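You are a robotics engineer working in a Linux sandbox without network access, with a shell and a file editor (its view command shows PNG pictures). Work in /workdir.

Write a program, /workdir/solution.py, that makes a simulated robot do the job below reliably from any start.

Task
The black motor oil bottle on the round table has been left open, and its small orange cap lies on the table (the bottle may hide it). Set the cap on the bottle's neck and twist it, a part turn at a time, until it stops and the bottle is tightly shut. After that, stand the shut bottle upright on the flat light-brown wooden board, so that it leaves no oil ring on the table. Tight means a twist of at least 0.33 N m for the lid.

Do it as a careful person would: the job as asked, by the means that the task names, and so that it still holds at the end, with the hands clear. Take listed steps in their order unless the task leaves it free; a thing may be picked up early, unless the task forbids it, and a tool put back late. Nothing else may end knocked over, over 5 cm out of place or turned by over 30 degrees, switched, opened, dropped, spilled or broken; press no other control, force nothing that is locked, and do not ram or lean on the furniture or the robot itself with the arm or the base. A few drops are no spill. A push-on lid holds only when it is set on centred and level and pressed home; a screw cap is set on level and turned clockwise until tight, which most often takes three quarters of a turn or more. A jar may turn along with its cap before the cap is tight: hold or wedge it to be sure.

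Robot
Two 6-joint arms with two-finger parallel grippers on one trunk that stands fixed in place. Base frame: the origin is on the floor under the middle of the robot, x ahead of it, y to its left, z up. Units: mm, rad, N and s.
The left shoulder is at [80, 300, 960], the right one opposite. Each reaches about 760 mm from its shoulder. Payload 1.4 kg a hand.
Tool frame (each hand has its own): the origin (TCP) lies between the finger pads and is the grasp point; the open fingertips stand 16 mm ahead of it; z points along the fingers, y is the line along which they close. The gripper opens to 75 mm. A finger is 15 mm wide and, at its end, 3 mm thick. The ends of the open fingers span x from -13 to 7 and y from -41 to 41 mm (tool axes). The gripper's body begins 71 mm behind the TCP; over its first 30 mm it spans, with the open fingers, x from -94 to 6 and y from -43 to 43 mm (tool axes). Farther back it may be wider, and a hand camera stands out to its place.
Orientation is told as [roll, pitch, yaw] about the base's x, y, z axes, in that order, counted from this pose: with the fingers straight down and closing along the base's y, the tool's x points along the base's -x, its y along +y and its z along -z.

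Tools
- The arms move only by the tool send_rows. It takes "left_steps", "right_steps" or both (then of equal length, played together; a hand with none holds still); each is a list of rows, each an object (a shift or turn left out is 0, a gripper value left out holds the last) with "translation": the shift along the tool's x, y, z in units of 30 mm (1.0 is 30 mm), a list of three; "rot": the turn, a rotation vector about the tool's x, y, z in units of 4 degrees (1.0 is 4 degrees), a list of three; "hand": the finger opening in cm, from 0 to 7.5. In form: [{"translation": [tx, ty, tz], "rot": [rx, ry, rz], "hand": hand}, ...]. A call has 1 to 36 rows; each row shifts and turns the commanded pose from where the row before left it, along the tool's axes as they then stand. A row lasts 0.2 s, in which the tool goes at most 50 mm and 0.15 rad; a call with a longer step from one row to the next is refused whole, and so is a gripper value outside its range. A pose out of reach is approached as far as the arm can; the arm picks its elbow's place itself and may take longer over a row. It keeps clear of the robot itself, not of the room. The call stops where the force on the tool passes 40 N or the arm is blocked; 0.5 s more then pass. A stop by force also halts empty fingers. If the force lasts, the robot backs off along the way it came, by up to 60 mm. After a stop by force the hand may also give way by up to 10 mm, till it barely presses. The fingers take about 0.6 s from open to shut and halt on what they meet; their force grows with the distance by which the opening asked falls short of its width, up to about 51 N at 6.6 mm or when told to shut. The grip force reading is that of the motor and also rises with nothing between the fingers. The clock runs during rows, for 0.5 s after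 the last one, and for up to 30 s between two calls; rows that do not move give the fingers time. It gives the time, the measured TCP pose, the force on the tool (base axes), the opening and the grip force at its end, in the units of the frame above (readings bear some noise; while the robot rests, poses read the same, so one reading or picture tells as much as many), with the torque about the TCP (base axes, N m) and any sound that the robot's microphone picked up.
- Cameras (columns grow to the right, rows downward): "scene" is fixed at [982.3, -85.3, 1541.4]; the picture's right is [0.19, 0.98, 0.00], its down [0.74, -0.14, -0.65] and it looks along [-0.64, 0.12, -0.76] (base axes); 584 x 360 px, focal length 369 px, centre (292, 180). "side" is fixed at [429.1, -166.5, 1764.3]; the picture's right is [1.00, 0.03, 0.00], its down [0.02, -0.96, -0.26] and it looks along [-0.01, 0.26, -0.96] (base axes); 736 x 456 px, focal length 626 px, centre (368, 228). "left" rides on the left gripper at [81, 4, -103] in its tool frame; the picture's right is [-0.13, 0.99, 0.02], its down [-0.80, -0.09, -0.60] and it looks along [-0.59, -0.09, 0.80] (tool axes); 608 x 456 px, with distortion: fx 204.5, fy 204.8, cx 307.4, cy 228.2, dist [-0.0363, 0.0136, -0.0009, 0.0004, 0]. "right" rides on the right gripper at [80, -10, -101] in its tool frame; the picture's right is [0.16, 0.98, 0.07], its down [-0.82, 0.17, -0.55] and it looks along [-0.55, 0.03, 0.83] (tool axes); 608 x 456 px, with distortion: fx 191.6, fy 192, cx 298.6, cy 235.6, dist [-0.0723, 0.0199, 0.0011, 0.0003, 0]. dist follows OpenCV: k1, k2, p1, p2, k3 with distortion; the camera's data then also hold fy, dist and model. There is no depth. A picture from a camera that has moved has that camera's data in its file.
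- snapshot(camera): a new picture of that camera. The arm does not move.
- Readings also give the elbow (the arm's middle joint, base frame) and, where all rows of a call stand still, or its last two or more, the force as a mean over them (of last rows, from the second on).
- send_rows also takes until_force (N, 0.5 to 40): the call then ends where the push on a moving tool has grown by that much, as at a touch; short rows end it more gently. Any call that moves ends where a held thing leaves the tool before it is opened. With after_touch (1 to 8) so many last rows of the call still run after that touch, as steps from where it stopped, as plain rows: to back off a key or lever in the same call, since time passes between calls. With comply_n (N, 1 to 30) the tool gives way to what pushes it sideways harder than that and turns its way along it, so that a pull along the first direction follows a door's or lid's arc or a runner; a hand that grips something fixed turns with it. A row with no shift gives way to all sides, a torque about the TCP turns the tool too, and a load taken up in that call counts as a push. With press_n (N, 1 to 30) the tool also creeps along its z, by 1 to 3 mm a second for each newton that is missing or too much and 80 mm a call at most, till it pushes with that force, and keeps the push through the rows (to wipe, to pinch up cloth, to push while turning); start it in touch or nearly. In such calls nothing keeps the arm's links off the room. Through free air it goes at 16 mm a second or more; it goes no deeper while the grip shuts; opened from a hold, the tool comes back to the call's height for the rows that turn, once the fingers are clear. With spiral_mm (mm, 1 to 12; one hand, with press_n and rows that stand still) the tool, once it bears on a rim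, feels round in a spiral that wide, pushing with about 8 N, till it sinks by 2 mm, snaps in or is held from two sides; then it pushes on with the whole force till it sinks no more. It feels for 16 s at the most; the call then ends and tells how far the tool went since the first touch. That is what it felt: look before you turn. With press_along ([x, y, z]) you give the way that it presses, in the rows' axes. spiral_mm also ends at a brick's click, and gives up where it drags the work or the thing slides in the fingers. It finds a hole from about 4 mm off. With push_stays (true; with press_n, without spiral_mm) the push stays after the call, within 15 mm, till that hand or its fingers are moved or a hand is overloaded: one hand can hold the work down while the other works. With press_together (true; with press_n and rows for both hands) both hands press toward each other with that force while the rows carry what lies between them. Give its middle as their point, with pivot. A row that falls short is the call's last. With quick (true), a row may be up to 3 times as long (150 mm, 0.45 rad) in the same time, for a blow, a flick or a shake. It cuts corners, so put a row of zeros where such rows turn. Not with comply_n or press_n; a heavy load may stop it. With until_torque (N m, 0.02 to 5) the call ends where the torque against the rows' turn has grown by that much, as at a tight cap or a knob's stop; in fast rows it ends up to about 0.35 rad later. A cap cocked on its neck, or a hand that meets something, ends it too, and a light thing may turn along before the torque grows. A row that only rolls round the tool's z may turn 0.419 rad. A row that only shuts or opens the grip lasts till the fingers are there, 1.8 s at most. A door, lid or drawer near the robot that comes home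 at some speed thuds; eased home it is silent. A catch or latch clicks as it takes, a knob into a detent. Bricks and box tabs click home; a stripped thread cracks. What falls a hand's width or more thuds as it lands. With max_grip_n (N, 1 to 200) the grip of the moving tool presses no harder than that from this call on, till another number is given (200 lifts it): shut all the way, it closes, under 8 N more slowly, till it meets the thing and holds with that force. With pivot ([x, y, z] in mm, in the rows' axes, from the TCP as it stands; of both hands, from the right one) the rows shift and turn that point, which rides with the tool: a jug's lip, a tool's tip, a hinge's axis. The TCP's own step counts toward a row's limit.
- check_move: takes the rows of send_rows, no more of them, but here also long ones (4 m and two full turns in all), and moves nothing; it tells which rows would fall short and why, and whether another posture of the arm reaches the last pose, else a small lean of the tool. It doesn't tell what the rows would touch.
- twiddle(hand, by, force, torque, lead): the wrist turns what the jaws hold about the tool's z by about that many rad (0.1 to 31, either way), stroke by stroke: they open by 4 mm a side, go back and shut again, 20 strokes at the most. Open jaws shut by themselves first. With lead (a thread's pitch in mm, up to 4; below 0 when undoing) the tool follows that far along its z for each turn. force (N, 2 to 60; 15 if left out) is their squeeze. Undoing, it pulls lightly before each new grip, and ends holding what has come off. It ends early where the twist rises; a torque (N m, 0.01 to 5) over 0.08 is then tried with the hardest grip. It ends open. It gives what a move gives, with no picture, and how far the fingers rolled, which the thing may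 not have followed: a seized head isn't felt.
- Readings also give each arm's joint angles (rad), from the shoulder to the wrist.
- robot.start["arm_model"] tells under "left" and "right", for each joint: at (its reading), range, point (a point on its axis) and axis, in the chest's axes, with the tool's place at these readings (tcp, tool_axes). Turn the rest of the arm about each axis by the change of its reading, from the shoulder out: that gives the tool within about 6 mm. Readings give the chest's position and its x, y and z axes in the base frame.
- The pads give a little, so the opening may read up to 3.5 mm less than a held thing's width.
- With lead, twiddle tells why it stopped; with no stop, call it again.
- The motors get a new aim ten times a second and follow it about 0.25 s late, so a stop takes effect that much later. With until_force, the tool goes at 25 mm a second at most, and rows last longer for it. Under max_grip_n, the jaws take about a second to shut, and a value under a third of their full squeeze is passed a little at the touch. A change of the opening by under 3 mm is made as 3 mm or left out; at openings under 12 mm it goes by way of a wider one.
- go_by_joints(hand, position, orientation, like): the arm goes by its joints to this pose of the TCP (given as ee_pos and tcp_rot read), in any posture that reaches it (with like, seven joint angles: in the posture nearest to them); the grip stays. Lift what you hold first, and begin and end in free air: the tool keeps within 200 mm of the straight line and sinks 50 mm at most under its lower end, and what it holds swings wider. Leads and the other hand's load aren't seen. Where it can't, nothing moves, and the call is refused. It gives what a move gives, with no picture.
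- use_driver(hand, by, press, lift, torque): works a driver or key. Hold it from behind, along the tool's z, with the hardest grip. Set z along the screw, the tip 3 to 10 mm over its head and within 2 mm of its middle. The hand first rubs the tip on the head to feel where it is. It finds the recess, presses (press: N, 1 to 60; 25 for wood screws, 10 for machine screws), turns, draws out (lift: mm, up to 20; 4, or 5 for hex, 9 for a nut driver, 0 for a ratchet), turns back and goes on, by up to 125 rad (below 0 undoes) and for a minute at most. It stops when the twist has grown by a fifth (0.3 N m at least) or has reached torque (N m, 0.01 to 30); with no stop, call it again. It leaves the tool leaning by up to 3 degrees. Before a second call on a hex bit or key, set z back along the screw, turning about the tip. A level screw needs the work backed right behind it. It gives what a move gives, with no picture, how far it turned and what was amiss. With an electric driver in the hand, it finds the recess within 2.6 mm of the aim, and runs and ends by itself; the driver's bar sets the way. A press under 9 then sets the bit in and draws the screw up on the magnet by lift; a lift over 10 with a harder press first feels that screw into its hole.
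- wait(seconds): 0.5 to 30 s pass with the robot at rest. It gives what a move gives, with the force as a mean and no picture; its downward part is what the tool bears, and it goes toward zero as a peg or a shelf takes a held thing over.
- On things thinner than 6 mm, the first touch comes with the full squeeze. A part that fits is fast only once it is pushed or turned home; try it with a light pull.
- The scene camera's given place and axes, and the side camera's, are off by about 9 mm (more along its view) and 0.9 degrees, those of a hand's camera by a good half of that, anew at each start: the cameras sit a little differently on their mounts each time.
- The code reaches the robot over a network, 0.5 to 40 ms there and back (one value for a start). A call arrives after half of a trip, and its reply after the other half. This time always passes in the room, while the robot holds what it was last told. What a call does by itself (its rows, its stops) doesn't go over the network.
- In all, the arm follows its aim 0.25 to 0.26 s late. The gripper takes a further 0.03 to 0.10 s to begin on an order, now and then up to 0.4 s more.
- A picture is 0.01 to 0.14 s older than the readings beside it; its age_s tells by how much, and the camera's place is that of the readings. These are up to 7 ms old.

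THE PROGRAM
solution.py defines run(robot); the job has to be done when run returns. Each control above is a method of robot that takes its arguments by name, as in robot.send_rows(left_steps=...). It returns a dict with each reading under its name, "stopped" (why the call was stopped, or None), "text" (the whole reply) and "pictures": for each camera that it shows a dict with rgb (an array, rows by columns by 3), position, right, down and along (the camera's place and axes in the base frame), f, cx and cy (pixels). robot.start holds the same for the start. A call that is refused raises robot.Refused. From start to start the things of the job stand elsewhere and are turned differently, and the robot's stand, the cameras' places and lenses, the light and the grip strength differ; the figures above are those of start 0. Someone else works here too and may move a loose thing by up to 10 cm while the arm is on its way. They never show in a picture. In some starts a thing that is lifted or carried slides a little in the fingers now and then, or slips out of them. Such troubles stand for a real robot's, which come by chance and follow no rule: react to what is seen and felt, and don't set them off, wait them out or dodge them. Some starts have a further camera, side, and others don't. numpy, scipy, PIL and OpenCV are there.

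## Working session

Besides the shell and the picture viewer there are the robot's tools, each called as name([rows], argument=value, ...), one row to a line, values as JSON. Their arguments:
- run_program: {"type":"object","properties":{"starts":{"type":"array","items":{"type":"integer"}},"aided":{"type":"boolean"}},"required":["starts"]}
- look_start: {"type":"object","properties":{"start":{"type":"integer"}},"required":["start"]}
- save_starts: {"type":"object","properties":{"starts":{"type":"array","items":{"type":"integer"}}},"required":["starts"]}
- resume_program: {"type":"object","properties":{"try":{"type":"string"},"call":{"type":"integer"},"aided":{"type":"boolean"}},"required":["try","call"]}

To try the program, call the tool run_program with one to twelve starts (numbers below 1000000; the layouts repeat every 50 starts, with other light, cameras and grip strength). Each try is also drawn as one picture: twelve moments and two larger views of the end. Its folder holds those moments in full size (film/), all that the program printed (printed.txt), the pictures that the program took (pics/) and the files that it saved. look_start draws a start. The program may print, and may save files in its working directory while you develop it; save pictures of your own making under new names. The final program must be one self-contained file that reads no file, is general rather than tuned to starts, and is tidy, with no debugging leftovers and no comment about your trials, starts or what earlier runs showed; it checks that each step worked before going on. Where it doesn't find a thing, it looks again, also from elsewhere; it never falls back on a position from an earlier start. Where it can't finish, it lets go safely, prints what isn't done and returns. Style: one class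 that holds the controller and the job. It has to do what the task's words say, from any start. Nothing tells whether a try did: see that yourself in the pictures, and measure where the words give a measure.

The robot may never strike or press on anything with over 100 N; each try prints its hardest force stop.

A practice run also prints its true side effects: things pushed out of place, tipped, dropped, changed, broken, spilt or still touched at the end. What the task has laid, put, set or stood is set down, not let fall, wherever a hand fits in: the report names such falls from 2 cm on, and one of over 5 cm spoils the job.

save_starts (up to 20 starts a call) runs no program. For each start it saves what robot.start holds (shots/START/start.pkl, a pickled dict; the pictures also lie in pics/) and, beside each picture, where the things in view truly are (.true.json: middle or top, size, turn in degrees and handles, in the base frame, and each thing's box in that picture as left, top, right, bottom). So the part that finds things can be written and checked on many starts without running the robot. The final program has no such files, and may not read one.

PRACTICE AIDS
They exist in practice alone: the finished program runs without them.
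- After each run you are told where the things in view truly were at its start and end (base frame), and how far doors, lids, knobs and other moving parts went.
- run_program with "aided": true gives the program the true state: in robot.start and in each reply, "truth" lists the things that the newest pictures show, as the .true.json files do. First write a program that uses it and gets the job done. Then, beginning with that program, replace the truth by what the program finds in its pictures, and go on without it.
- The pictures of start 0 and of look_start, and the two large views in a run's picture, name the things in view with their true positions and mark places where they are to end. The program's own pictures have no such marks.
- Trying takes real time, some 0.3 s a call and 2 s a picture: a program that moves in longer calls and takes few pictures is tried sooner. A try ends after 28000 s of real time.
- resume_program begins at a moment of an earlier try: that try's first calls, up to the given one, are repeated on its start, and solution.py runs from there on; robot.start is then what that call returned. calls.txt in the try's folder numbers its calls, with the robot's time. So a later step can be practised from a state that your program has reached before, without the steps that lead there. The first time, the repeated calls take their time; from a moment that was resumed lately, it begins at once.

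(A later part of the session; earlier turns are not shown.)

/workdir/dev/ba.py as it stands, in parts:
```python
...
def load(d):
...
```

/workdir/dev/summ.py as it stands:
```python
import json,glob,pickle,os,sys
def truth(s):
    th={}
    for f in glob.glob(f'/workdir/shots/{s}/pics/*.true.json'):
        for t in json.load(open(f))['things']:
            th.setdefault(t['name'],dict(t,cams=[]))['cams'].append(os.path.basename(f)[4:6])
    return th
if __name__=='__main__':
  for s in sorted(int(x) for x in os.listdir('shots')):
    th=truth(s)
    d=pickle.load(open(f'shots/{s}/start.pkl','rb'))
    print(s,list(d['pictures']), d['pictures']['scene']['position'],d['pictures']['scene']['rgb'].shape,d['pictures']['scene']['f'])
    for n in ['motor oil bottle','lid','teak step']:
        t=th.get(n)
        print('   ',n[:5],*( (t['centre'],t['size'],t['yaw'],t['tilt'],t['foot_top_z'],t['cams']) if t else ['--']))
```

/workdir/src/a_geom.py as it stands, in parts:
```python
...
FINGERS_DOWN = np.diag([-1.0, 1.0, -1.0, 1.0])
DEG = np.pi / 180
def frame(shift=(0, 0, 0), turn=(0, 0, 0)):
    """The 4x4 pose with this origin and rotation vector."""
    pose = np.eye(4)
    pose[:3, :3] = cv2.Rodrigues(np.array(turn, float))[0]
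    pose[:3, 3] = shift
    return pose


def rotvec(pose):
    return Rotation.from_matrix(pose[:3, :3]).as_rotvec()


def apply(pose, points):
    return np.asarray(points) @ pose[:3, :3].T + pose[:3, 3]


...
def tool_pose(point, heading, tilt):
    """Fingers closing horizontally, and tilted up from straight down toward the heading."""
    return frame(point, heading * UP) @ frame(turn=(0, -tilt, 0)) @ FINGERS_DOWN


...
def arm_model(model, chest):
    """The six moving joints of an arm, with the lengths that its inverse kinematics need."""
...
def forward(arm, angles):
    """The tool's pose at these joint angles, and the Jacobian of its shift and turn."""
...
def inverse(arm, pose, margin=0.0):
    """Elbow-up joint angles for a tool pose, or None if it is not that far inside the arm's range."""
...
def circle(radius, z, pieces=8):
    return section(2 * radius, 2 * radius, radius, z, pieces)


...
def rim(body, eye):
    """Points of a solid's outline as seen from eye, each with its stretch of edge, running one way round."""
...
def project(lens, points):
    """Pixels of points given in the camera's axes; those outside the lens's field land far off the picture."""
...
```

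View /workdir/dev/m1.png

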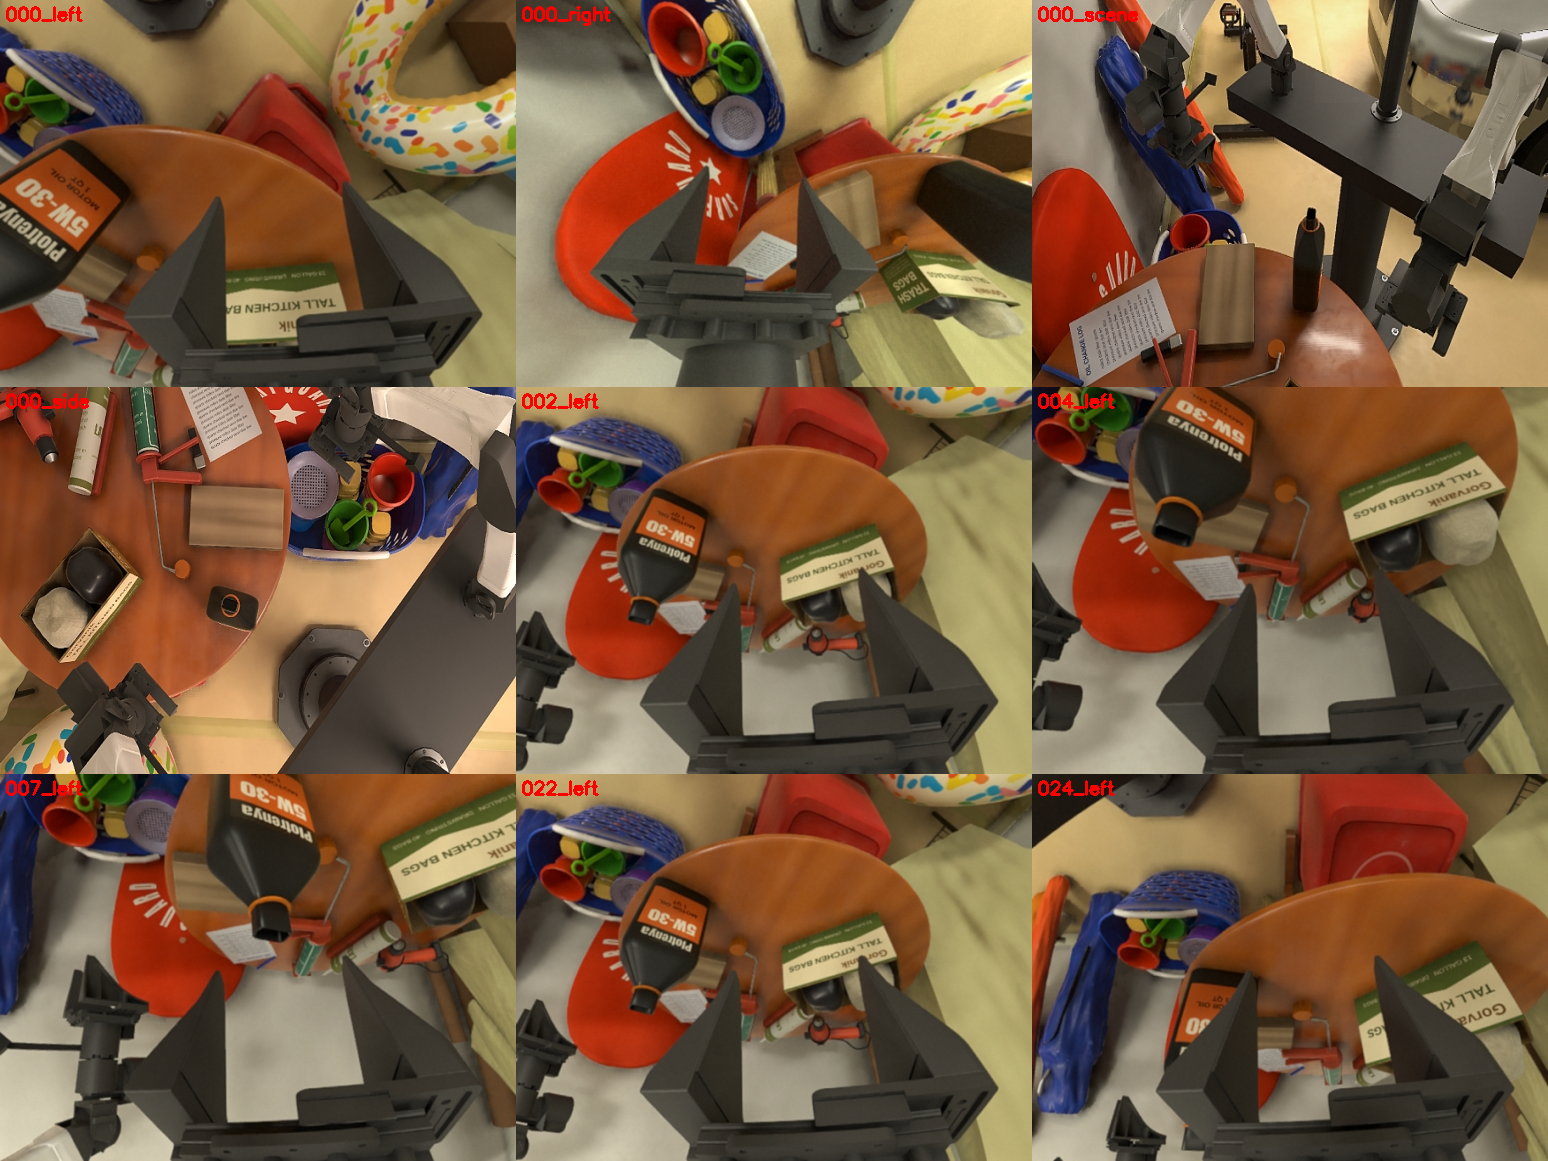

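View /workdir/dev/m.png

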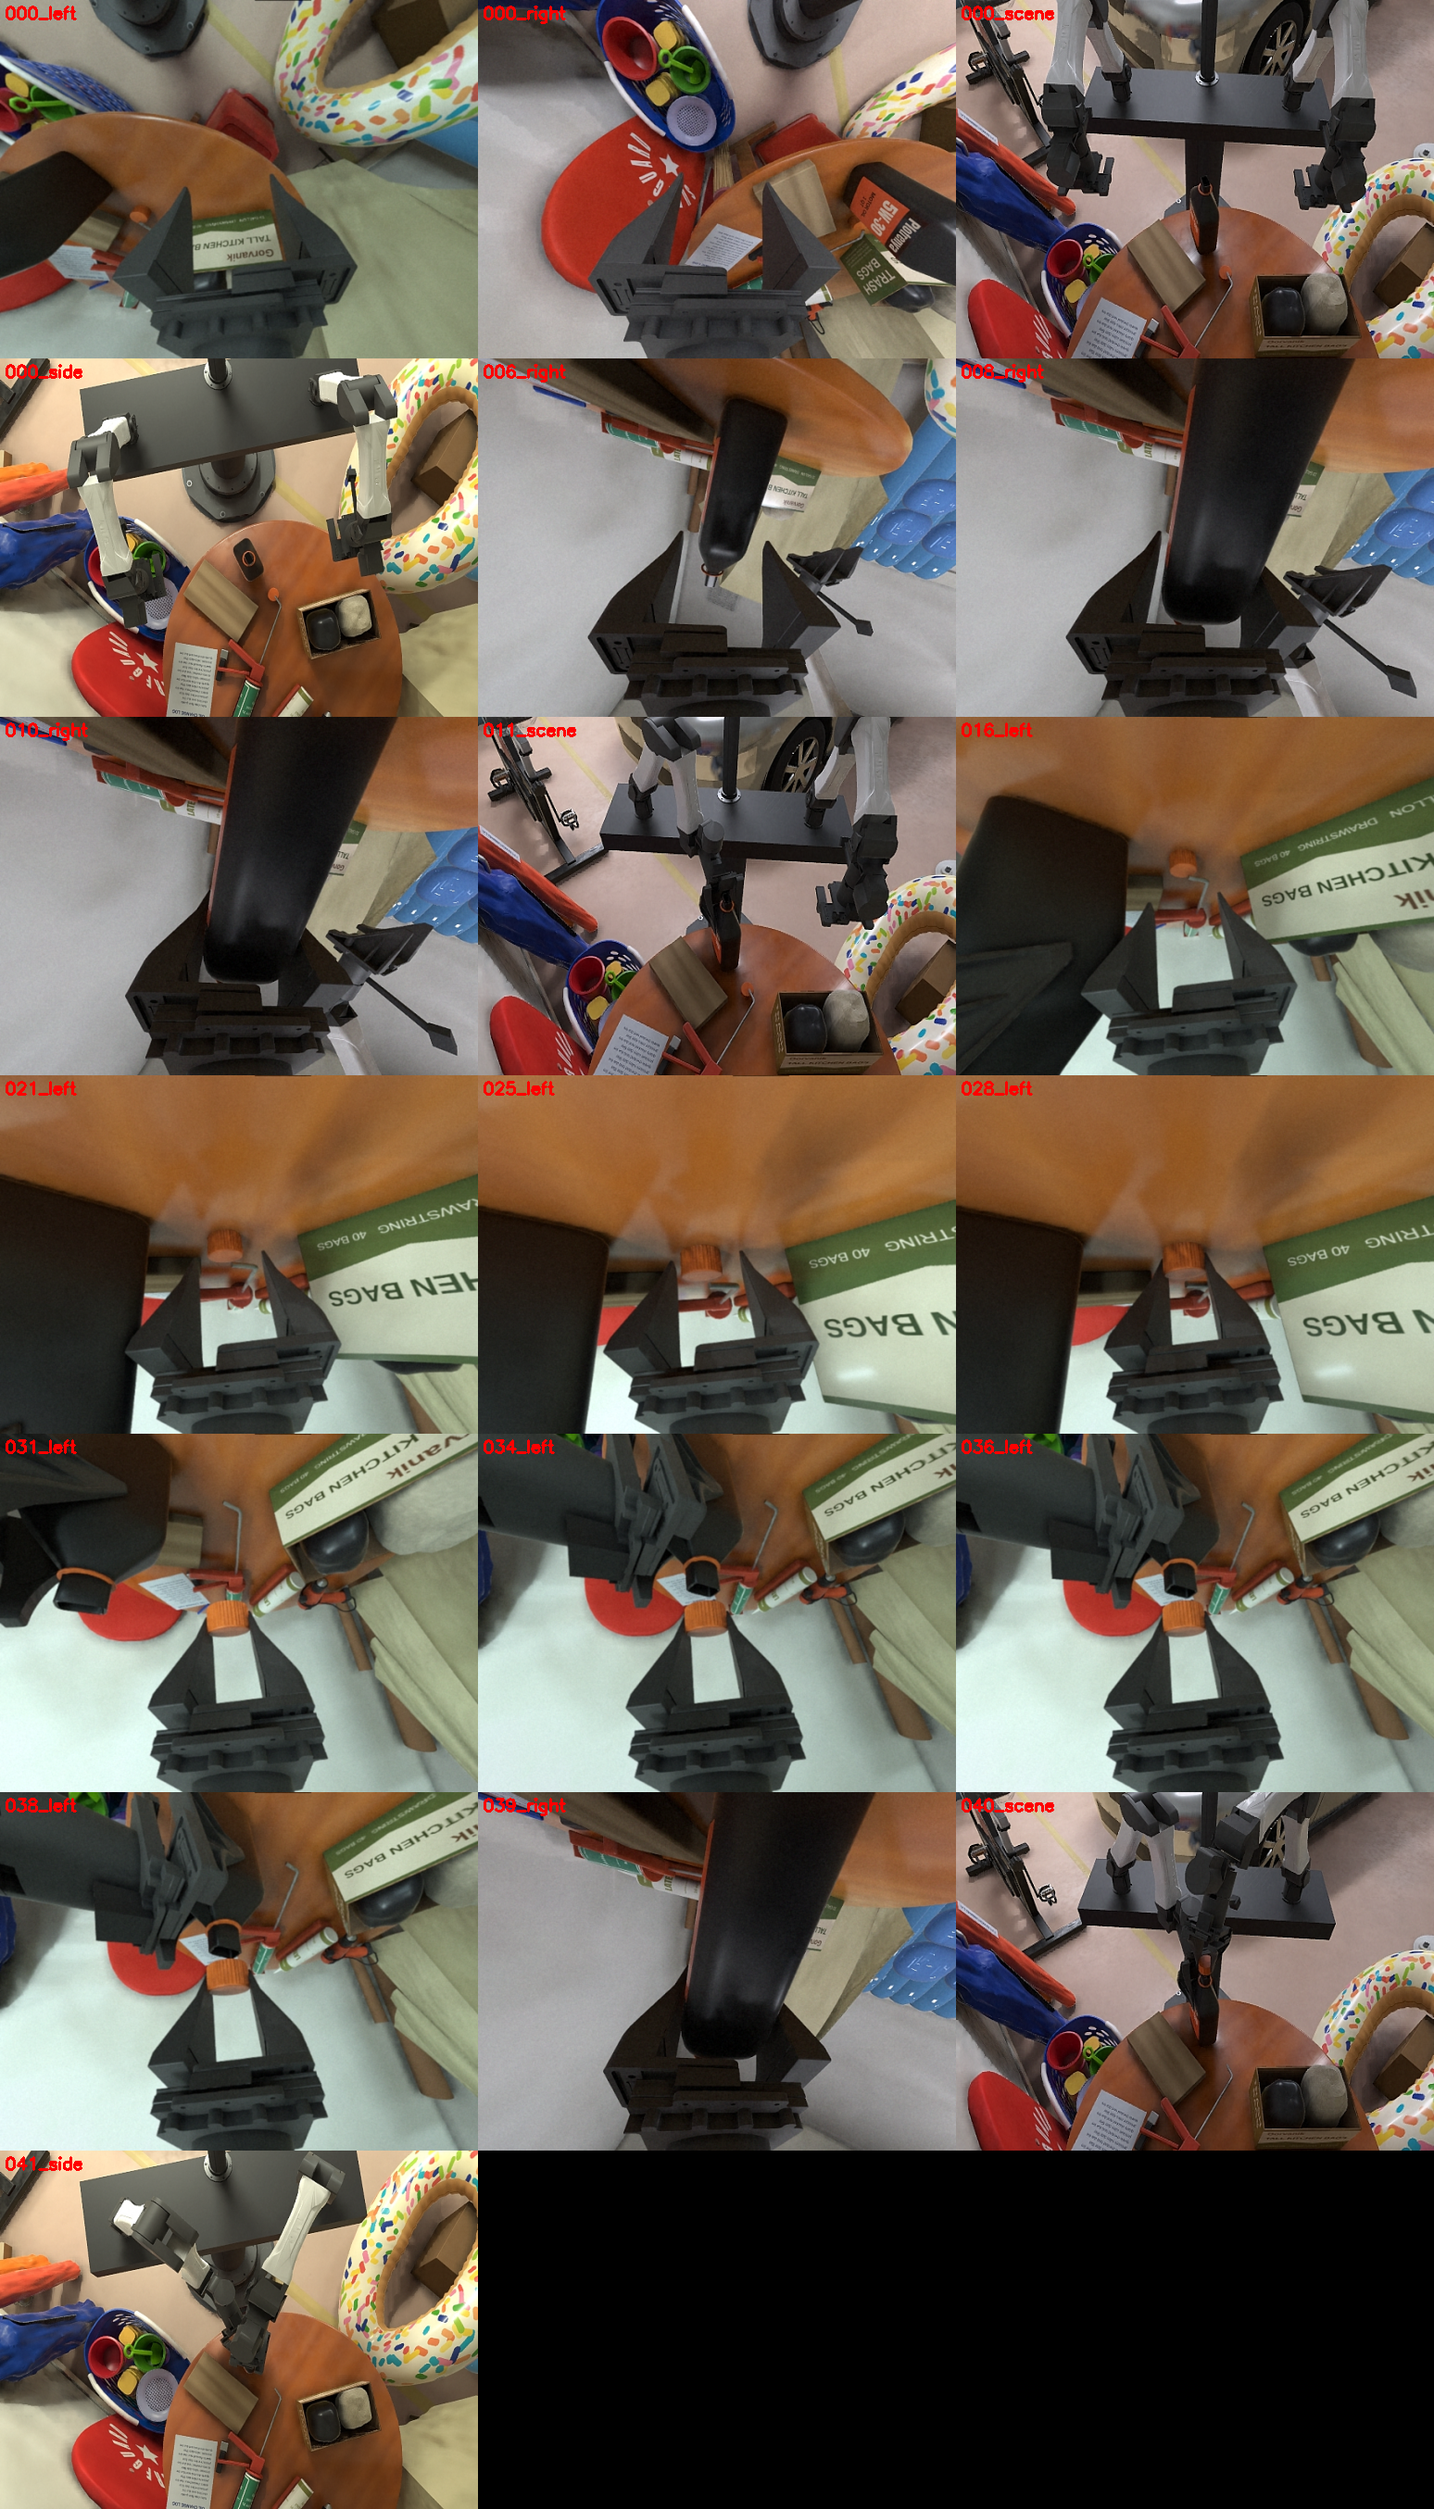

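```bash
cd /workdir; cat > dev/fr.py <<'E'
import pickle,re,numpy as np
np.set_printoptions(precision=1,suppress=True,linewidth=200)
LAG=np.array([3.5,11,11,7,6,4.5])
for s in (0,7,21,30,35):
    log=pickle.load(open(f'runs/012_start{s}/log.pkl','rb'))[1:]
    L=[l for l in open(f'runs/012_start{s}/out.txt') if l.startswith(('left','right'))]
    for h in('left','right'):
        E=np.array([[float(x) for x in re.search(r'\[(.*?)\]',l).group(1).split()] for l in L if l.startswith(h)])
        S=np.array([r['sg'] for r,l in zip(log,L) if l.startswith(h)])
        O=LAG*S-E
        up=np.array([np.mean(O[S[:,j]>.99,j]) for j in range(6)]); dn=np.array([np.mean(O[S[:,j]<-.99,j]) for j in range(6)])
        sd=np.array([np.std(O[S[:,j]>.99,j]) for j in range(6)])
        print(s,h,'lag',(up-dn)/2,'bias',(up+dn)/2,'sd',sd)
r=log[3]['state']; print({k:v for k,v in r.items() if k not in('text','truth')}); print(r['truth'][:2])
m=pickle.load(open('shots/0/start.pkl','rb'))['arm_model']['left']; print(m)
E
python3 dev/fr.py; python3 -c "
import pickle;P,_=pickle.load(open('dev/ba.pkl','rb'));print({k:round(float(v),3) for k,v in P.items()})"
```

```text
0 left lag [3.6 9.4 5.  5.8 6.8 5.3] bias [ 0.6 -0.6 -3.5  0.3  0.5  0.9] sd [1.9 2.7 5.3 6.2 2.8 2.5]
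0 right lag [2.5 9.8 7.  5.3 6.8 4.3] bias [ 0.1  0.4 -1.6 -1.6 -0.7  0.4] sd [2.2 2.6 4.4 8.3 3.4 2.1]
7 left lag [3.3 9.3 7.4 6.9 6.6 4.8] bias [-0.2 -1.5 -1.2  2.5 -1.3 -1.7] sd [1.6 4.8 3.5 2.5 1.1 2.3]
7 right lag [ 3.9 11.2  9.9 10.7  8.2  3.9] bias [ 0.2 -0.1 -2.1 -1.8 -0.3  2.4] sd [3.3 2.5 6.  7.  5.7 3.8]
21 left lag [ 4.4 10.2  6.9  7.5  6.2  6.1] bias [-1.1 -1.2 -1.1 -0.7  0.4  0.2] sd [1.3 3.2 3.8 2.7 2.8 2.4]
21 right lag [3.  9.  5.2 6.8 4.  4.5] bias [ 0.4  0.3 -0.  -1.7 -0.1 -0.8] sd [3.1 4.2 6.4 7.3 3.7 3.4]
30 left lag [3.2 9.4 9.7 8.  5.8 3.5] bias [ 0.1 -1.4 -0.4 -0.9 -0.6  0.5] sd [3.6 6.1 6.6 4.7 4.7 3. ]
30 right lag [ 2.7 11.7  9.9  6.6  8.3  4.1] bias [-0.2  2.8 -7.1  1.5 -0.9  0.2] sd [1.7 4.  8.2 6.8 3.2 2.2]
35 left lag [3.6 9.6 4.7 3.6 7.3 3.6] bias [ 0.4 -0.6 -1.9  0.9  0.6  1.2] sd [0.8 2.4 3.9 2.6 0.9 2.7]
35 right lag [3.8 8.6 7.7 8.  6.9 7.6] bias [-0.2 -0.2  0.4 -1.4 -0.  -1.3] sd [2.7 4.2 4.5 4.2 3.7 2.2]
{'stopped': None, 't': 8.9, 'left_ee_pos': [448.0, 20.1, 1016.2], 'left_tcp_rot': [-0.001, -0.7, -1.311], 'left_ft_force': [-7.1, 2.4, -3.4], 'left_moment': [0.04, -0.04, 0.1], 'left_gripper_width': 74.9, 'left_grasp_force': 0.0, 'left_joint angles': [0.515, 0.461, 0.0, 1.192, 0.956, 1.093, -0.663], 'left_elbow': [180.1, 232.0, 1196.1], 'right_ee_pos': [394.1, -298.9, 884.2], 'right_tcp_rot': [-0.005, 0.014, 0.014], 'right_ft_force': [-0.8, -0.3, -0.5], 'right_moment': [-0.03, 0.0, -0.03], 'right_gripper_width': 74.9, 'right_grasp_force': 0.0, 'right_joint angles': [0.007, 0.469, 0.0, 1.63, 1.056, 1.576, -0.007], 'right_elbow': [199.1, -299.0, 1195.1], "left joints allow a turn about the tool's z of": [1.396, -2.793], 'chest position': [-0.1, 0.1, 959.8], 'chest axes': [[1.0, 0.0, 0.0], [0.0, 1.0, 0.0], [0.0, 0.0, 1.0]], 'pictures':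 {}}
[{'name': 'motor oil bottle', 'centre': [456.0, -8.0, 835.0], 'size': [103.0, 62.0, 223.0], 'yaw': -10.0, 'tilt': 0, 'foot_top_z': [724.0, 947.0]}, {'name': 'teak step', 'centre': [582.0, -87.0, 736.0], 'size': [220.0, 120.0, 25.0], 'yaw': 46.0, 'tilt': 0, 'foot_top_z': [724.0, 749.0]}]
{'at': [0.00122, 0.46129, 0.0, 1.61321, 1.08577, 1.56486, -0.00436], 'range': [[-2.58309, 3.01942], [-1.53589, 2.05949], [0.0, 0.0], [0.03491, 3.05433], [-1.53589, 1.53589], [0.03491, 3.10669], [-2.05949, 2.05949]], 'point': [[60.0, 300.0, -40.9], [80.0, 300.0, 0.0], [80.0, 300.0, 0.0], [197.5, 299.8, 236.4], [441.0, 299.5, 170.7], [479.1, 299.5, 96.0], [439.0, 299.4, 61.4]], 'axis': [[0.0, 0.0, -1.0], [0.0011, 1.0, 0.0], [0.0, 0.0, 0.0], [0.0011, 1.0, 0.0], [0.0011, 1.0, 0.0], [0.9998, -0.0011, -0.0188], [0.0188, 0.0058, 0.9998]], 'slides': [False, False, False, False, False, False, False], 'tcp': [392.5, 298.8, -68.7], 'tool_axes': [[-0.9998, 0.0055, 0.0188], [0.0054, 1.0, -0.0059], [-0.0188, -0.0058, -0.9998]]}
{'L': 102.376, 'W': 58.902, 'r': 15.125, 'zs': 145.846, 'zn': 194.956, 'sn': 0.314, 'st': 0.287, 'foot': 0.926, 'zf': 4.643, 'rr': 18.259, 'zr': 199.255, 'rt': 0.007, 'top': 223.0, 'cr': 17.637, 'ch': 22.402, 'cc': 0.374, 'TR': 394.032, 'TT': 17.547}
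```

```bash
cd /workdir; cat src/a_geom.py > solution.py; cat >> solution.py <<'E'
import pickle,sys
def run(robot):
    sys.stdout=open('out.txt','w',buffering=1); np.set_printoptions(precision=1,suppress=True,linewidth=200)
    r=robot.start; h='left'
    A=arm_model(r['arm_model'][h],np.array(r['chest position']))
    LAG=np.array([3.2,9,7,6,6,4.2])/1000
    S=dict(cmd=A['tool'],q=A['at'],bias=np.zeros(6),sg=np.zeros(6),c=A['at']); log=[]
    def tool(r): return frame(r[h+'_ee_pos'],Rotation.from_euler('xyz',r[h+'_tcp_rot']).as_rotvec())@FINGERS_DOWN
    def send(cs):
        rows=[]
        for c in cs:
            P=forward(A,c)[0]; D=np.linalg.inv(S['cmd'])@P; S['cmd']=P
            rows.append(dict(translation=(D[:3,3]/30).tolist(),rot=(rotvec(D)/DEG/4).tolist()))
        r=robot.send_rows(left_steps=rows); S['c']=c; S['T']=tool(r); S['q']=inverse(A,S['T']); log.append((c,S['q'],r['t'],r[h+'_joint angles'],r['chest position']))
    def go(T,step=.07):
        q=S['q']; q1=inverse(A,T); n=int(np.ceil(abs(q1-q).max()/step*1.5))+3; cs=[]
        S['sg']=np.where(abs(q1-q)>.001,np.sign(q1-q),S['sg']); S['bias']=np.zeros(6)
        for k in range(1,n+1):
            u=k/n; u=u*u*(3-2*u); cs.append(q+(q1-q)*u+LAG*S['sg'])
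        send(cs); print('go',(S['q']-q1)*1000,S['T'][:3,3]-T[:3,3],S['sg'])
    def trim(T):
        q1=inverse(A,T); e=q1-S['q']; big=abs(e)>np.array([.4,.5,.5,1,1,2])/1000
        s=np.sign(e); off=S['c']-S['q']
        c=np.where(big,q1+s*np.maximum(off*s,LAG),S['c'])
        send([S['c']+(c-S['c'])*u for u in(.6,.9,1)]); print('  trim',(S['q']-q1)*1000,S['T'][:3,3]-T[:3,3],(S['c']-S['q'])*1000)
    rng=np.random.default_rng(0)
    go(tool_pose((380,280,1020),-20*DEG,20*DEG))
    p=np.array([460,90,1010.])
    go(tool_pose(p,-45*DEG,35*DEG))
    for k in range(6):
        for i in range(4): trim(tool_pose(p,-45*DEG,35*DEG))
        d=rng.normal(size=3)*2.5; p=p+d; print('new',d)
    pickle.dump(log,open('log.pkl','wb'))
E
```

```text
(no output)
```

run_program(starts=[7], aided=true)

```text
start 7: the program ran to its end; ended at 33 s after 26 calls; force stops 0; side effects: none; picture: runs/013_start7/film.png
truly, at the start (base frame, mm): motor oil bottle middle [425.0, 56.0, 843.0], turned -152.0 degrees; teak step middle [548.0, -81.0, 744.0], turned 40.0 degrees; rag bundle middle [682.0, 309.0, 815.0]; lid middle [573.0, 80.0, 743.0], turned -86.0 degrees; rag box middle [689.0, 261.0, 791.0], turned -90.0 degrees; trash bag roll middle [694.0, 215.0, 803.0], turned -90.0 degrees; service leaflet middle [741.0, -226.0, 732.0], its own corners [[675.0, -124.0, 732.0], [622.0, -253.0, 732.0], [807.0, -329.0, 732.0], [860.0, -199.0, 732.0]], 100% lying open; chuck key middle [716.0, -120.0, 740.0], turned 150.0 degrees; red caulk gun trigger middle [737.0, -85.0, 762.0], turned to -0.0 degrees (shut 0.0, open 24.0); red caulk gun rod middle [704.0, 28.0, 762.0], slid to -0.0 (shut 0.0, open 160.0)
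truly, at the end (base frame, mm): motor oil bottle middle [425.0, 56.0, 843.0], turned -152.0 degrees; teak step middle [548.0, -81.0, 744.0], turned 40.0 degrees; lid middle [573.0, 80.0, 743.0], turned -86.0 degrees; trash bag roll middle [694.0, 215.0, 803.0], turned -90.0 degrees; red caulk gun rod middle [704.0, 28.0, 762.0], slid to -0.0 (shut 0.0, open 160.0); rag bundle middle [682.0, 309.0, 815.0]; rag box middle [689.0, 261.0, 791.0], turned -90.0 degrees; service leaflet middle [741.0, -226.0, 732.0], its own corners [[675.0, -124.0, 732.0], [622.0, -253.0, 732.0], [807.0, -329.0, 732.0], [860.0, -199.0, 732.0]], 100% lying open; chuck key middle [716.0, -120.0, 740.0], turned 150.0 degrees; red caulk gun trigger middle [737.0, -85.0, 762.0], turned to -0.0 degrees (shut 0.0, open 24.0); red caulk gun middle [815.0, -111.0, 762.0], turned -38.0 degrees
truly, parts that move: red caulk gun trigger turns from 0 (shut) to 24 (open) degrees: -0 at the start, -0 to -0 on the way, -0 at the end; red caulk gun rod slides from 0 (shut) to 160 (open) mm: -0 at the start, -0 to -0 on the way, -0 at the end
```

```bash
cd /workdir; cat runs/013*/out.txt
```

```text
go [-1.5  3.2 -3.1  3.3 -0.9  3. ] [ 0.   0.2 -0.2] [ 1. -1. -1.  1. -1. -1.]
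go [-0.1  3.1 -8.3  9.8 -2.   0.2] [-0.5 -0.1  0.6] [ 1.  1. -1. -1. -1. -1.]
  trim [ 1.   0.2 -2.4 -6.1  2.1 -2.2] [ 1.7 -0.8  1.3] [ 2.2 -9.2  9.4 -9.8  3.9 -2. ]
  trim [-3.2 -0.4  7.7 -2.6 -1.8 -2.4] [-0.3  1.5 -2.2] [-0.  -8.6  1.8  8.6 -4.2  6.6]
  trim [ 1.1 -1.8  1.   4.1  5.9  4.7] [-1.   0.8 -0.1] [ 2.1 -7.2 -8.   4.5  0.1  1.9]
  trim [-0.6 -0.9 -2.3  2.3  2.3  0.8] [0.2 0.6 0.9] [-2.6  9.9 -5.8 -8.3 -8.3 -5. ]
new [ 0.3 -0.3  1.6]
  trim [-1.9  0.8  4.3 -1.8 -4.6 -1.1] [-0.3  0.3 -1.6] [  5.1   9.1 -11.3   7.8  -3.7  -3.5]
  trim [  0.5  -0.3 -10.5   9.1  -2.3  -2.2] [-0.2 -0.5  2.9] [ 4.6 -8.7 -0.9 -1.4  8.3 -2.3]
  trim [-1.7 -0.4 -2.   5.1  4.7 -0.8] [0.1 1.7 0.3] [ -1.5  -8.6   9.  -11.1   3.6   5. ]
  trim [ 2.4 -1.2  6.3 -8.1  2.9  2.9] [ 0.1 -0.9 -0.9] [ 0.8 -7.8  2.8 -2.9 -8.9  1.3]
new [ 0.3 -1.3  0.9]
  trim [-0.5 -2.9  6.3 -3.1 -1.5  0.7] [-0.7  0.3 -0.6] [  0.9  11.9 -13.3   9.1  -7.4   1.2]
  trim [  0.1   7.8 -12.4   9.3   1.4   2. ] [ 0.7 -0.2 -0. ] [ 3.1  4.1 -0.9 -0.2  4.6 -0.1]
  trim [ 2.8  5.8 -8.9  5.   0.3  2.2] [ 0.2 -1.5  0.1] [  0.4 -14.8  15.9 -11.   -6.3  -0.4]
  trim [-2.   6.2 -8.3  6.6 -1.2 -1.4] [ 0.8  0.5 -0.4] [ -1.2 -21.   24.2 -17.6  -4.8  -2.8]
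new [ 3.3  2.4 -1.8]
  trim [  0.8  -0.6  21.3 -11.3   0.    1.6] [-1.8  0.4 -6. ] [-4.   9.6  2.9 -6.3 -6.  -5.8]
  trim [ 0.1  2.2 -1.2  4.   0.4  1.9] [-0.5  0.2 -0.9] [-4.   7.4 -5.8  2.  -6.4 -6.1]
  trim [ 0.1  4.4 -6.6  4.9 -2.2 -1.7] [ 0.3 -0.5 -0. ] [ -4.1 -13.4  13.6 -10.9  -3.8  -2.5]
  trim [-0.8 -0.2  3.2  1.1  0.1  0.5] [-0.6  0.7 -1.1] [ -3.1 -13.3  10.4 -11.9   5.9  -4.7]
new [-3.2 -1.6  0.1]
  trim [ 0.7  1.1  0.5 -2.6  2.8  4.4] [ 0.4 -0.2 -0.4] [  2.5 -14.4  10.   -9.4   3.2  -0.2]
  trim [-1.3 -3.1  5.6  2.5  0.6  0.8] [-1.4  1.4 -0.8] [ -1.9 -11.2   4.8   3.5  -6.6  -5. ]
  trim [ 1.6  3.8 -5.6 -0.3 -0.6  0.4] [ 0.8 -1.3  0.4] [ 1.6  5.2 -1.4 -5.7 -5.4 -4.6]
  trim [-1.5  4.   0.4 -2.  -1.4 -0.5] [ 0.7  0.2 -1.6] [ -1.7 -13.    6.6  -4.   -4.6  -3.7]
new [-5.8 -0.5 -3.1]
  trim [ 1.   0.9 -2.9  5.7  1.5 -2.9] [-0.6  0.2  0.1] [  2.2 -13.9   9.9 -11.7   4.5   7.1]
  trim [ 0.1 -0.7 -0.1 -1.5 -0.   4.1] [ 0.1 -0.3  0.5] [ -3.3 -13.2  10.  -10.2  -6.    3. ]
  trim [-1.2  0.   7.2  0.8 -2.4 -2.2] [-1.4  0.9 -2.5] [-2.   9.   2.7  5.2 -3.6 -2. ]
  trim [ 1.8  2.9  2.3  4.3 -0.2  0.1] [-1.6 -0.2 -2.4] [ 1.4  6.1 -9.3  1.7  6.2  4.1]
new [-1.8 -1.4 -0.8]
```

```bash
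cd /workdir; python3 - <<'E'
import pickle,numpy as np
np.set_printoptions(precision=1,suppress=True,linewidth=200)
L=pickle.load(open('runs/013_start7/log.pkl','rb'))
q0=L[1][1]
for c,q,t,j,ch in L[1:16]: print(t,'c',(c-q0)*1000,'q',(q-q0)*1000,'read-q',(np.delete(j,2)-q)*1000,ch)
E
```

```text
6.1 c [  3.3   5.9   1.3 -15.8  -4.   -4.4] q [0. 0. 0. 0. 0. 0.] read-q [ 1.3  0.1  0.7 -2.7  1.3  1.5] [0.1, -0.0, 960.0]
7.2 c [  3.3 -12.1  15.3 -25.6   8.   -4.4] q [  1.1  -2.9   5.8 -15.9   4.1  -2.3] read-q [ 0.2  1.1 -1.2  1.1  0.2 -0.2] [0.1, -0.0, 960.0]
8.3 c [ -3.1 -12.1  17.7  -3.8  -4.    4. ] q [ -3.1  -3.6  15.9 -12.4   0.2  -2.5] read-q [ 0.4 -0.3  0.8 -2.3  1.1  2. ] [0.1, -0.0, 960.0]
9.4 c [  3.3 -12.1   1.3  -1.2   8.    6.4] q [ 1.2 -4.9  9.3 -5.7  7.9  4.5] read-q [ 0.1  1.  -1.6  2.   0.4 -0. ] [0.1, -0.0, 960.0]
10.5 c [ -3.1   5.9   0.2 -15.8  -4.   -4.4] q [-0.5 -4.   6.  -7.5  4.3  0.6] read-q [-0.2  2.1 -3.3  1.8 -0.   0.8] [0.1, -0.0, 960.0]
11.8 c [ 3.7  9.1 -8.3  3.3 -6.1 -4.4] q [-1.4  0.   3.1 -4.5 -2.3 -0.9] read-q [-1.3  0.1 -0.4  0.8  1.6  0.4] [0.1, -0.0, 960.0]
13.0 c [  5.6  -9.8 -12.6   5.    8.2  -4.4] q [  1.   -1.  -11.7   6.4  -0.1  -2. ] read-q [ 0.3  1.2  0.4 -0.1  1.4  1.5] [0.1, -0.0, 960.0]
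14.1 c [-2.7 -9.8  5.7 -8.7 10.6  4.4] q [-1.2 -1.2 -3.3  2.3  7.  -0.6] read-q [0.5 1.3 1.  0.9 1.3 0.1] [0.1, -0.0, 960.0]
15.2 c [  3.7  -9.8   7.8 -13.8  -3.8   4.4] q [  3.   -2.    5.  -10.9   5.1   3.1] read-q [ 0.3  2.2 -2.3  2.1 -0.8  0.3] [0.1, -0.0, 960.0]
16.3 c [  3.7  11.8 -16.6   7.5  -5.1   4.4] q [ 2.8 -0.1 -3.3 -1.6  2.3  3.2] read-q [ 0.5  0.2 -1.   0.8 -0.   0.2] [0.1, -0.0, 960.0]
17.4 c [  6.5  14.7 -22.9  10.6   9.8   4.4] q [  3.4  10.6 -22.   10.9   5.1   4.5] read-q [ 0.9 -0.5  1.7 -0.6  1.2 -0. ] [0.1, -0.0, 960.0]
18.5 c [ 6.5 -6.2 -2.6 -4.5 -2.2  4.4] q [  6.    8.6 -18.5   6.5   4.1   4.8] read-q [ 0.2 -0.5  0.2 -0.3 -1.8 -0.3] [0.1, -0.0, 960.0]
19.6 c [  0.1 -12.    6.3  -9.4  -2.2  -1.6] q [  1.3   9.  -17.9   8.1   2.6   1.2] read-q [ 0.  -0.9  1.6 -1.9 -0.3  0.3] [0.1, -0.0, 960.0]
20.8 c [ -8.8  19.6  11.  -18.7  -7.1  -9.2] q [ -4.8  10.    8.  -12.4  -1.1  -3.4] read-q [-0.9  0.1 -0.4 -0.4  0.4 -0.1] [0.1, -0.0, 960.0]
21.9 c [ -9.6  20.2 -20.2   4.9  -7.1  -9.2] q [ -5.5  12.8 -14.4   2.9  -0.7  -3.1] read-q [-0.2  2.3 -3.9  1.3 -0.  -0.4] [0.1, -0.0, 960.0]
```

```bash
cd /workdir; python3 - <<'E'
import sys; sys.path.insert(0,'dev')
from ba import *
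O,V,_=load('runs/012_start7')
v=[v for v in V if v['cam']=='left'][3]
im=(255*(v['rgb'][:,:,::-1]/255)**.6).astype(np.uint8); k=3
im=cv2.resize(im,None,fx=k,fy=k,interpolation=cv2.INTER_CUBIC)
M=np.linalg.inv(v['mount'])
for b in v['hand']:
    X,D=rim(b,v['mount'][:3,3])
    for u in project(v['lens'],apply(M,X)): cv2.circle(im,tuple(((u+.5)*k).astype(int).tolist()),2,(0,255,0),-1)
cv2.imwrite('dev/m.png',im[180*k:,120*k:])
E
```

```text
(no output)
```

View /workdir/dev/m.png

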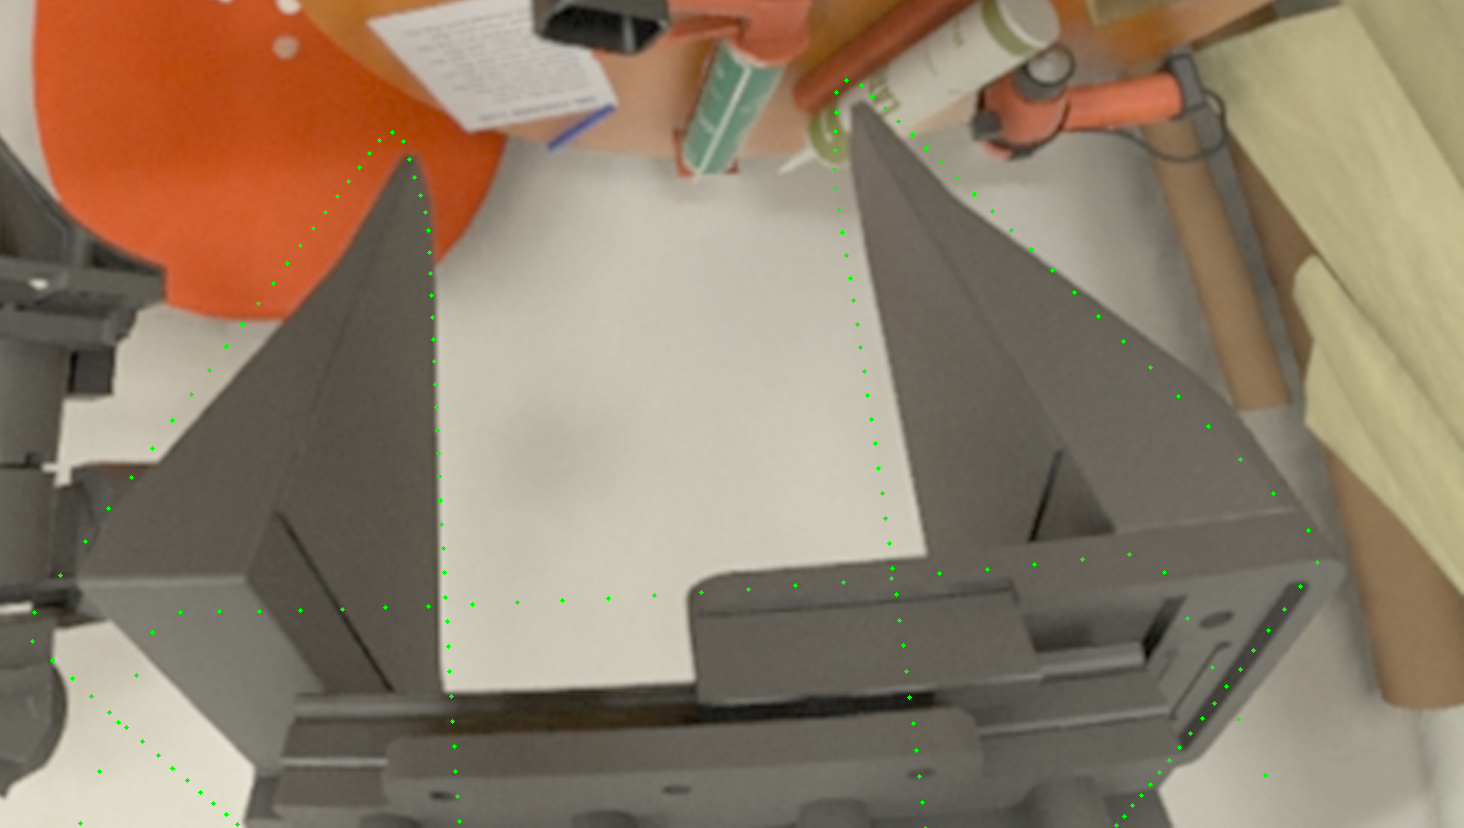

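save_starts(starts=[1000,2051,3102,4153,5204,6255,7306,8357,9408,10459,120010,230011,340012,450013,560014,670015,780016,890017,900018,999919])

```text
shots/1000: start.pkl, pics/000_scene.true.json, pics/000_right.true.json, pics/000_left.true.json, pics/000_side.true.json
shots/2051: start.pkl, pics/000_scene.true.json, pics/000_right.true.json, pics/000_left.true.json, pics/000_side.true.json
shots/3102: start.pkl, pics/000_scene.true.json, pics/000_right.true.json, pics/000_left.true.json, pics/000_side.true.json
shots/4153: start.pkl, pics/000_scene.true.json, pics/000_right.true.json, pics/000_left.true.json, pics/000_side.true.json
shots/5204: start.pkl, pics/000_scene.true.json, pics/000_right.true.json, pics/000_left.true.json, pics/000_side.true.json
shots/6255: start.pkl, pics/000_scene.true.json, pics/000_right.true.json, pics/000_left.true.json, pics/000_side.true.json
shots/7306: start.pkl, pics/000_scene.true.json, pics/000_right.true.json, pics/000_left.true.json, pics/000_side.true.json
shots/8357: start.pkl, pics/000_scene.true.json, pics/000_right.true.json, pics/000_left.true.json, pics/000_side.true.json
shots/9408: start.pkl, pics/000_scene.true.json, pics/000_right.true.json, pics/000_left.true.json, pics/000_side.true.json
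shots/10459: start.pkl, pics/000_scene.true.json, pics/000_right.true.json, pics/000_left.true.json, pics/000_side.true.json
shots/120010: start.pkl, pics/000_scene.true.json, pics/000_right.true.json, pics/000_left.true.json, pics/000_side.true.json
shots/230011: start.pkl, pics/000_scene.true.json, pics/000_right.true.json, pics/000_left.true.json, pics/000_side.true.json
shots/340012: start.pkl, pics/000_scene.true.json, pics/000_right.true.json, pics/000_left.true.json, pics/000_side.true.json
shots/450013: start.pkl, pics/000_scene.true.json, pics/000_right.true.json, pics/000_left.true.json, pics/000_side.true.json
shots/560014: start.pkl, pics/000_scene.true.json, pics/000_right.true.json, pics/000_left.true.json, pics/000_side.true.json
shots/670015: start.pkl, pics/000_scene.true.json, pics/000_right.true.json, pics/000_left.true.json, pics/000_side.true.json
shots/780016: start.pkl, pics/000_scene.true.json, pics/000_right.true.json, pics/000_left.true.json, pics/000_side.true.json
shots/890017: start.pkl, pics/000_scene.true.json, pics/000_right.true.json, pics/000_left.true.json, pics/000_side.true.json
shots/900018: start.pkl, pics/000_scene.true.json, pics/000_right.true.json, pics/000_left.true.json, pics/000_side.true.json
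shots/999919: start.pkl, pics/000_scene.true.json, pics/000_right.true.json, pics/000_left.true.json, pics/000_side.true.json
```

```bash
cd /workdir; python3 - <<'E'
import sys,os; sys.path.insert(0,'dev')
from summ import *
for s in sorted(int(x) for x in os.listdir('shots')):
    if s<50: continue
    a,b=truth(s),truth(s%50)
    print(s,*[f"{n[:3]} {[int(p-q) for p,q in zip(a[n]['centre'],b[n]['centre'])]} {[int(v) for v in a[n]['size']]} {a[n]['yaw']-b[n]['yaw']} {a[n]['tilt']}" for n in('motor oil bottle','lid','teak step','rag box') if n in a and n in b])
E
```

```text
1000 mot [0, 0, 0] [103, 62, 223] 0.0 0 lid [0, 0, 0] [36, 36, 22] 0.0 0 tea [0, 0, 0] [220, 120, 25] 0.0 0 rag [0, 0, 0] [235, 134, 134] 0.0 0
2051 mot [0, 0, 0] [103, 62, 223] 0.0 0 lid [0, 0, 0] [36, 36, 22] 0.0 0 tea [0, 0, 0] [220, 120, 25] 0.0 0 rag [0, 0, 0] [209, 119, 119] 0.0 0
3102 mot [0, 0, 0] [103, 62, 223] 0.0 0 lid [0, 0, 0] [36, 36, 22] 0.0 0 tea [0, 0, 0] [220, 120, 25] 0.0 0 rag [0, 0, 0] [235, 133, 133] 0.0 0
4153 mot [0, 0, 0] [103, 62, 223] 0.0 0 lid [0, 0, 0] [36, 36, 22] 0.0 0 tea [0, 0, 0] [220, 120, 25] 0.0 0 rag [0, 0, 0] [223, 127, 127] 0.0 0
5204 mot [0, 0, 0] [103, 62, 223] 0.0 0 lid [0, 0, 0] [36, 36, 22] 0.0 0 tea [0, 0, 0] [220, 120, 25] 0.0 0 rag [0, 0, 0] [204, 116, 116] 0.0 0
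6255 mot [0, 0, 0] [103, 62, 223] 0.0 0 lid [0, 0, 0] [36, 36, 22] 0.0 0 tea [0, 0, 0] [220, 120, 25] 0.0 0 rag [0, 0, 0] [217, 123, 123] 0.0 0
7306 mot [0, 0, 0] [103, 62, 223] 0.0 0 lid [0, 0, 0] [36, 36, 22] 0.0 0 tea [0, 0, 0] [220, 120, 25] 0.0 0 rag [0, 0, 0] [225, 128, 128] 0.0 0
8357 mot [0, 0, 0] [103, 62, 223] 0.0 0 lid [0, 0, 0] [36, 36, 22] 0.0 0 tea [0, 0, 0] [220, 120, 25] 0.0 0 rag [0, 0, 0] [209, 119, 119] 0.0 0
9408 mot [0, 0, 0] [103, 62, 223] 0.0 0 lid [0, 0, 0] [36, 36, 22] 0.0 0 tea [0, 0, 0] [220, 120, 25] 0.0 0 rag [0, 0, 0] [205, 116, 116] 0.0 0
10459 mot [0, 0, 0] [103, 62, 223] 0.0 0 lid [0, 0, 0] [36, 36, 22] 0.0 0 tea [0, 0, 0] [220, 120, 25] 0.0 0 rag [0, 0, 0] [224, 127, 127] 0.0 0
120010 mot [0, 0, 0] [103, 62, 223] 0.0 0 lid [0, 0, 0] [36, 36, 22] 0.0 0 tea [0, 0, 0] [220, 120, 25] 0.0 0 rag [0, 0, 0] [225, 128, 128] 0.0 0
230011 mot [0, 0, 0] [103, 62, 223] 0.0 0 lid [0, 0, 0] [36, 36, 22] 0.0 0 tea [0, 0, 0] [220, 120, 25] 0.0 0 rag [0, 0, 0] [214, 121, 121] 0.0 0
340012 mot [0, 0, 0] [103, 62, 223] 0.0 0 lid [0, 0, 0] [36, 36, 22] 0.0 0 tea [0, 0, 0] [220, 120, 25] 0.0 0 rag [0, 0, 0] [211, 120, 120] 0.0 0
450013 mot [0, 0, 0] [103, 62, 223] 0.0 0 lid [0, 0, 0] [36, 36, 22] 0.0 0 tea [0, 0, 0] [220, 120, 25] 0.0 0 rag [0, 0, 0] [218, 124, 124] 0.0 0
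560014 mot [0, 0, 0] [103, 62, 223] 0.0 0 lid [0, 0, 0] [36, 36, 22] 0.0 0 tea [0, 0, 0] [220, 120, 25] 0.0 0 rag [0, 0, 0] [227, 129, 129] 0.0 0
670015 mot [0, 0, 0] [103, 62, 223] 0.0 0 lid [0, 0, 0] [36, 36, 22] 0.0 0 tea [0, 0, 0] [220, 120, 25] 0.0 0 rag [0, 0, 0] [226, 128, 128] 0.0 0
780016 mot [0, 0, 0] [103, 62, 223] 0.0 0 lid [0, 0, 0] [36, 36, 22] 0.0 0 tea [0, 0, 0] [220, 120, 25] 0.0 0 rag [0, 0, 0] [229, 130, 130] 0.0 0
890017 mot [0, 0, 0] [103, 62, 223] 0.0 0 lid [0, 0, 0] [36, 36, 22] 0.0 0 tea [0, 0, 0] [220, 120, 25] 0.0 0 rag [0, 0, 0] [226, 128, 128] 0.0 0
900018 mot [0, 0, 0] [103, 62, 223] 0.0 0 lid [0, 0, 0] [36, 36, 22] 0.0 0 tea [0, 0, 0] [220, 120, 25] 0.0 0 rag [0, 0, 0] [231, 131, 131] 0.0 0
999919 mot [0, 0, 0] [103, 62, 223] 0.0 0 lid [0, 0, 0] [36, 36, 22] 0.0 0 tea [0, 0, 0] [220, 120, 25] 0.0 0 rag [0, 0, 0] [204, 116, 116] 0.0 0
```

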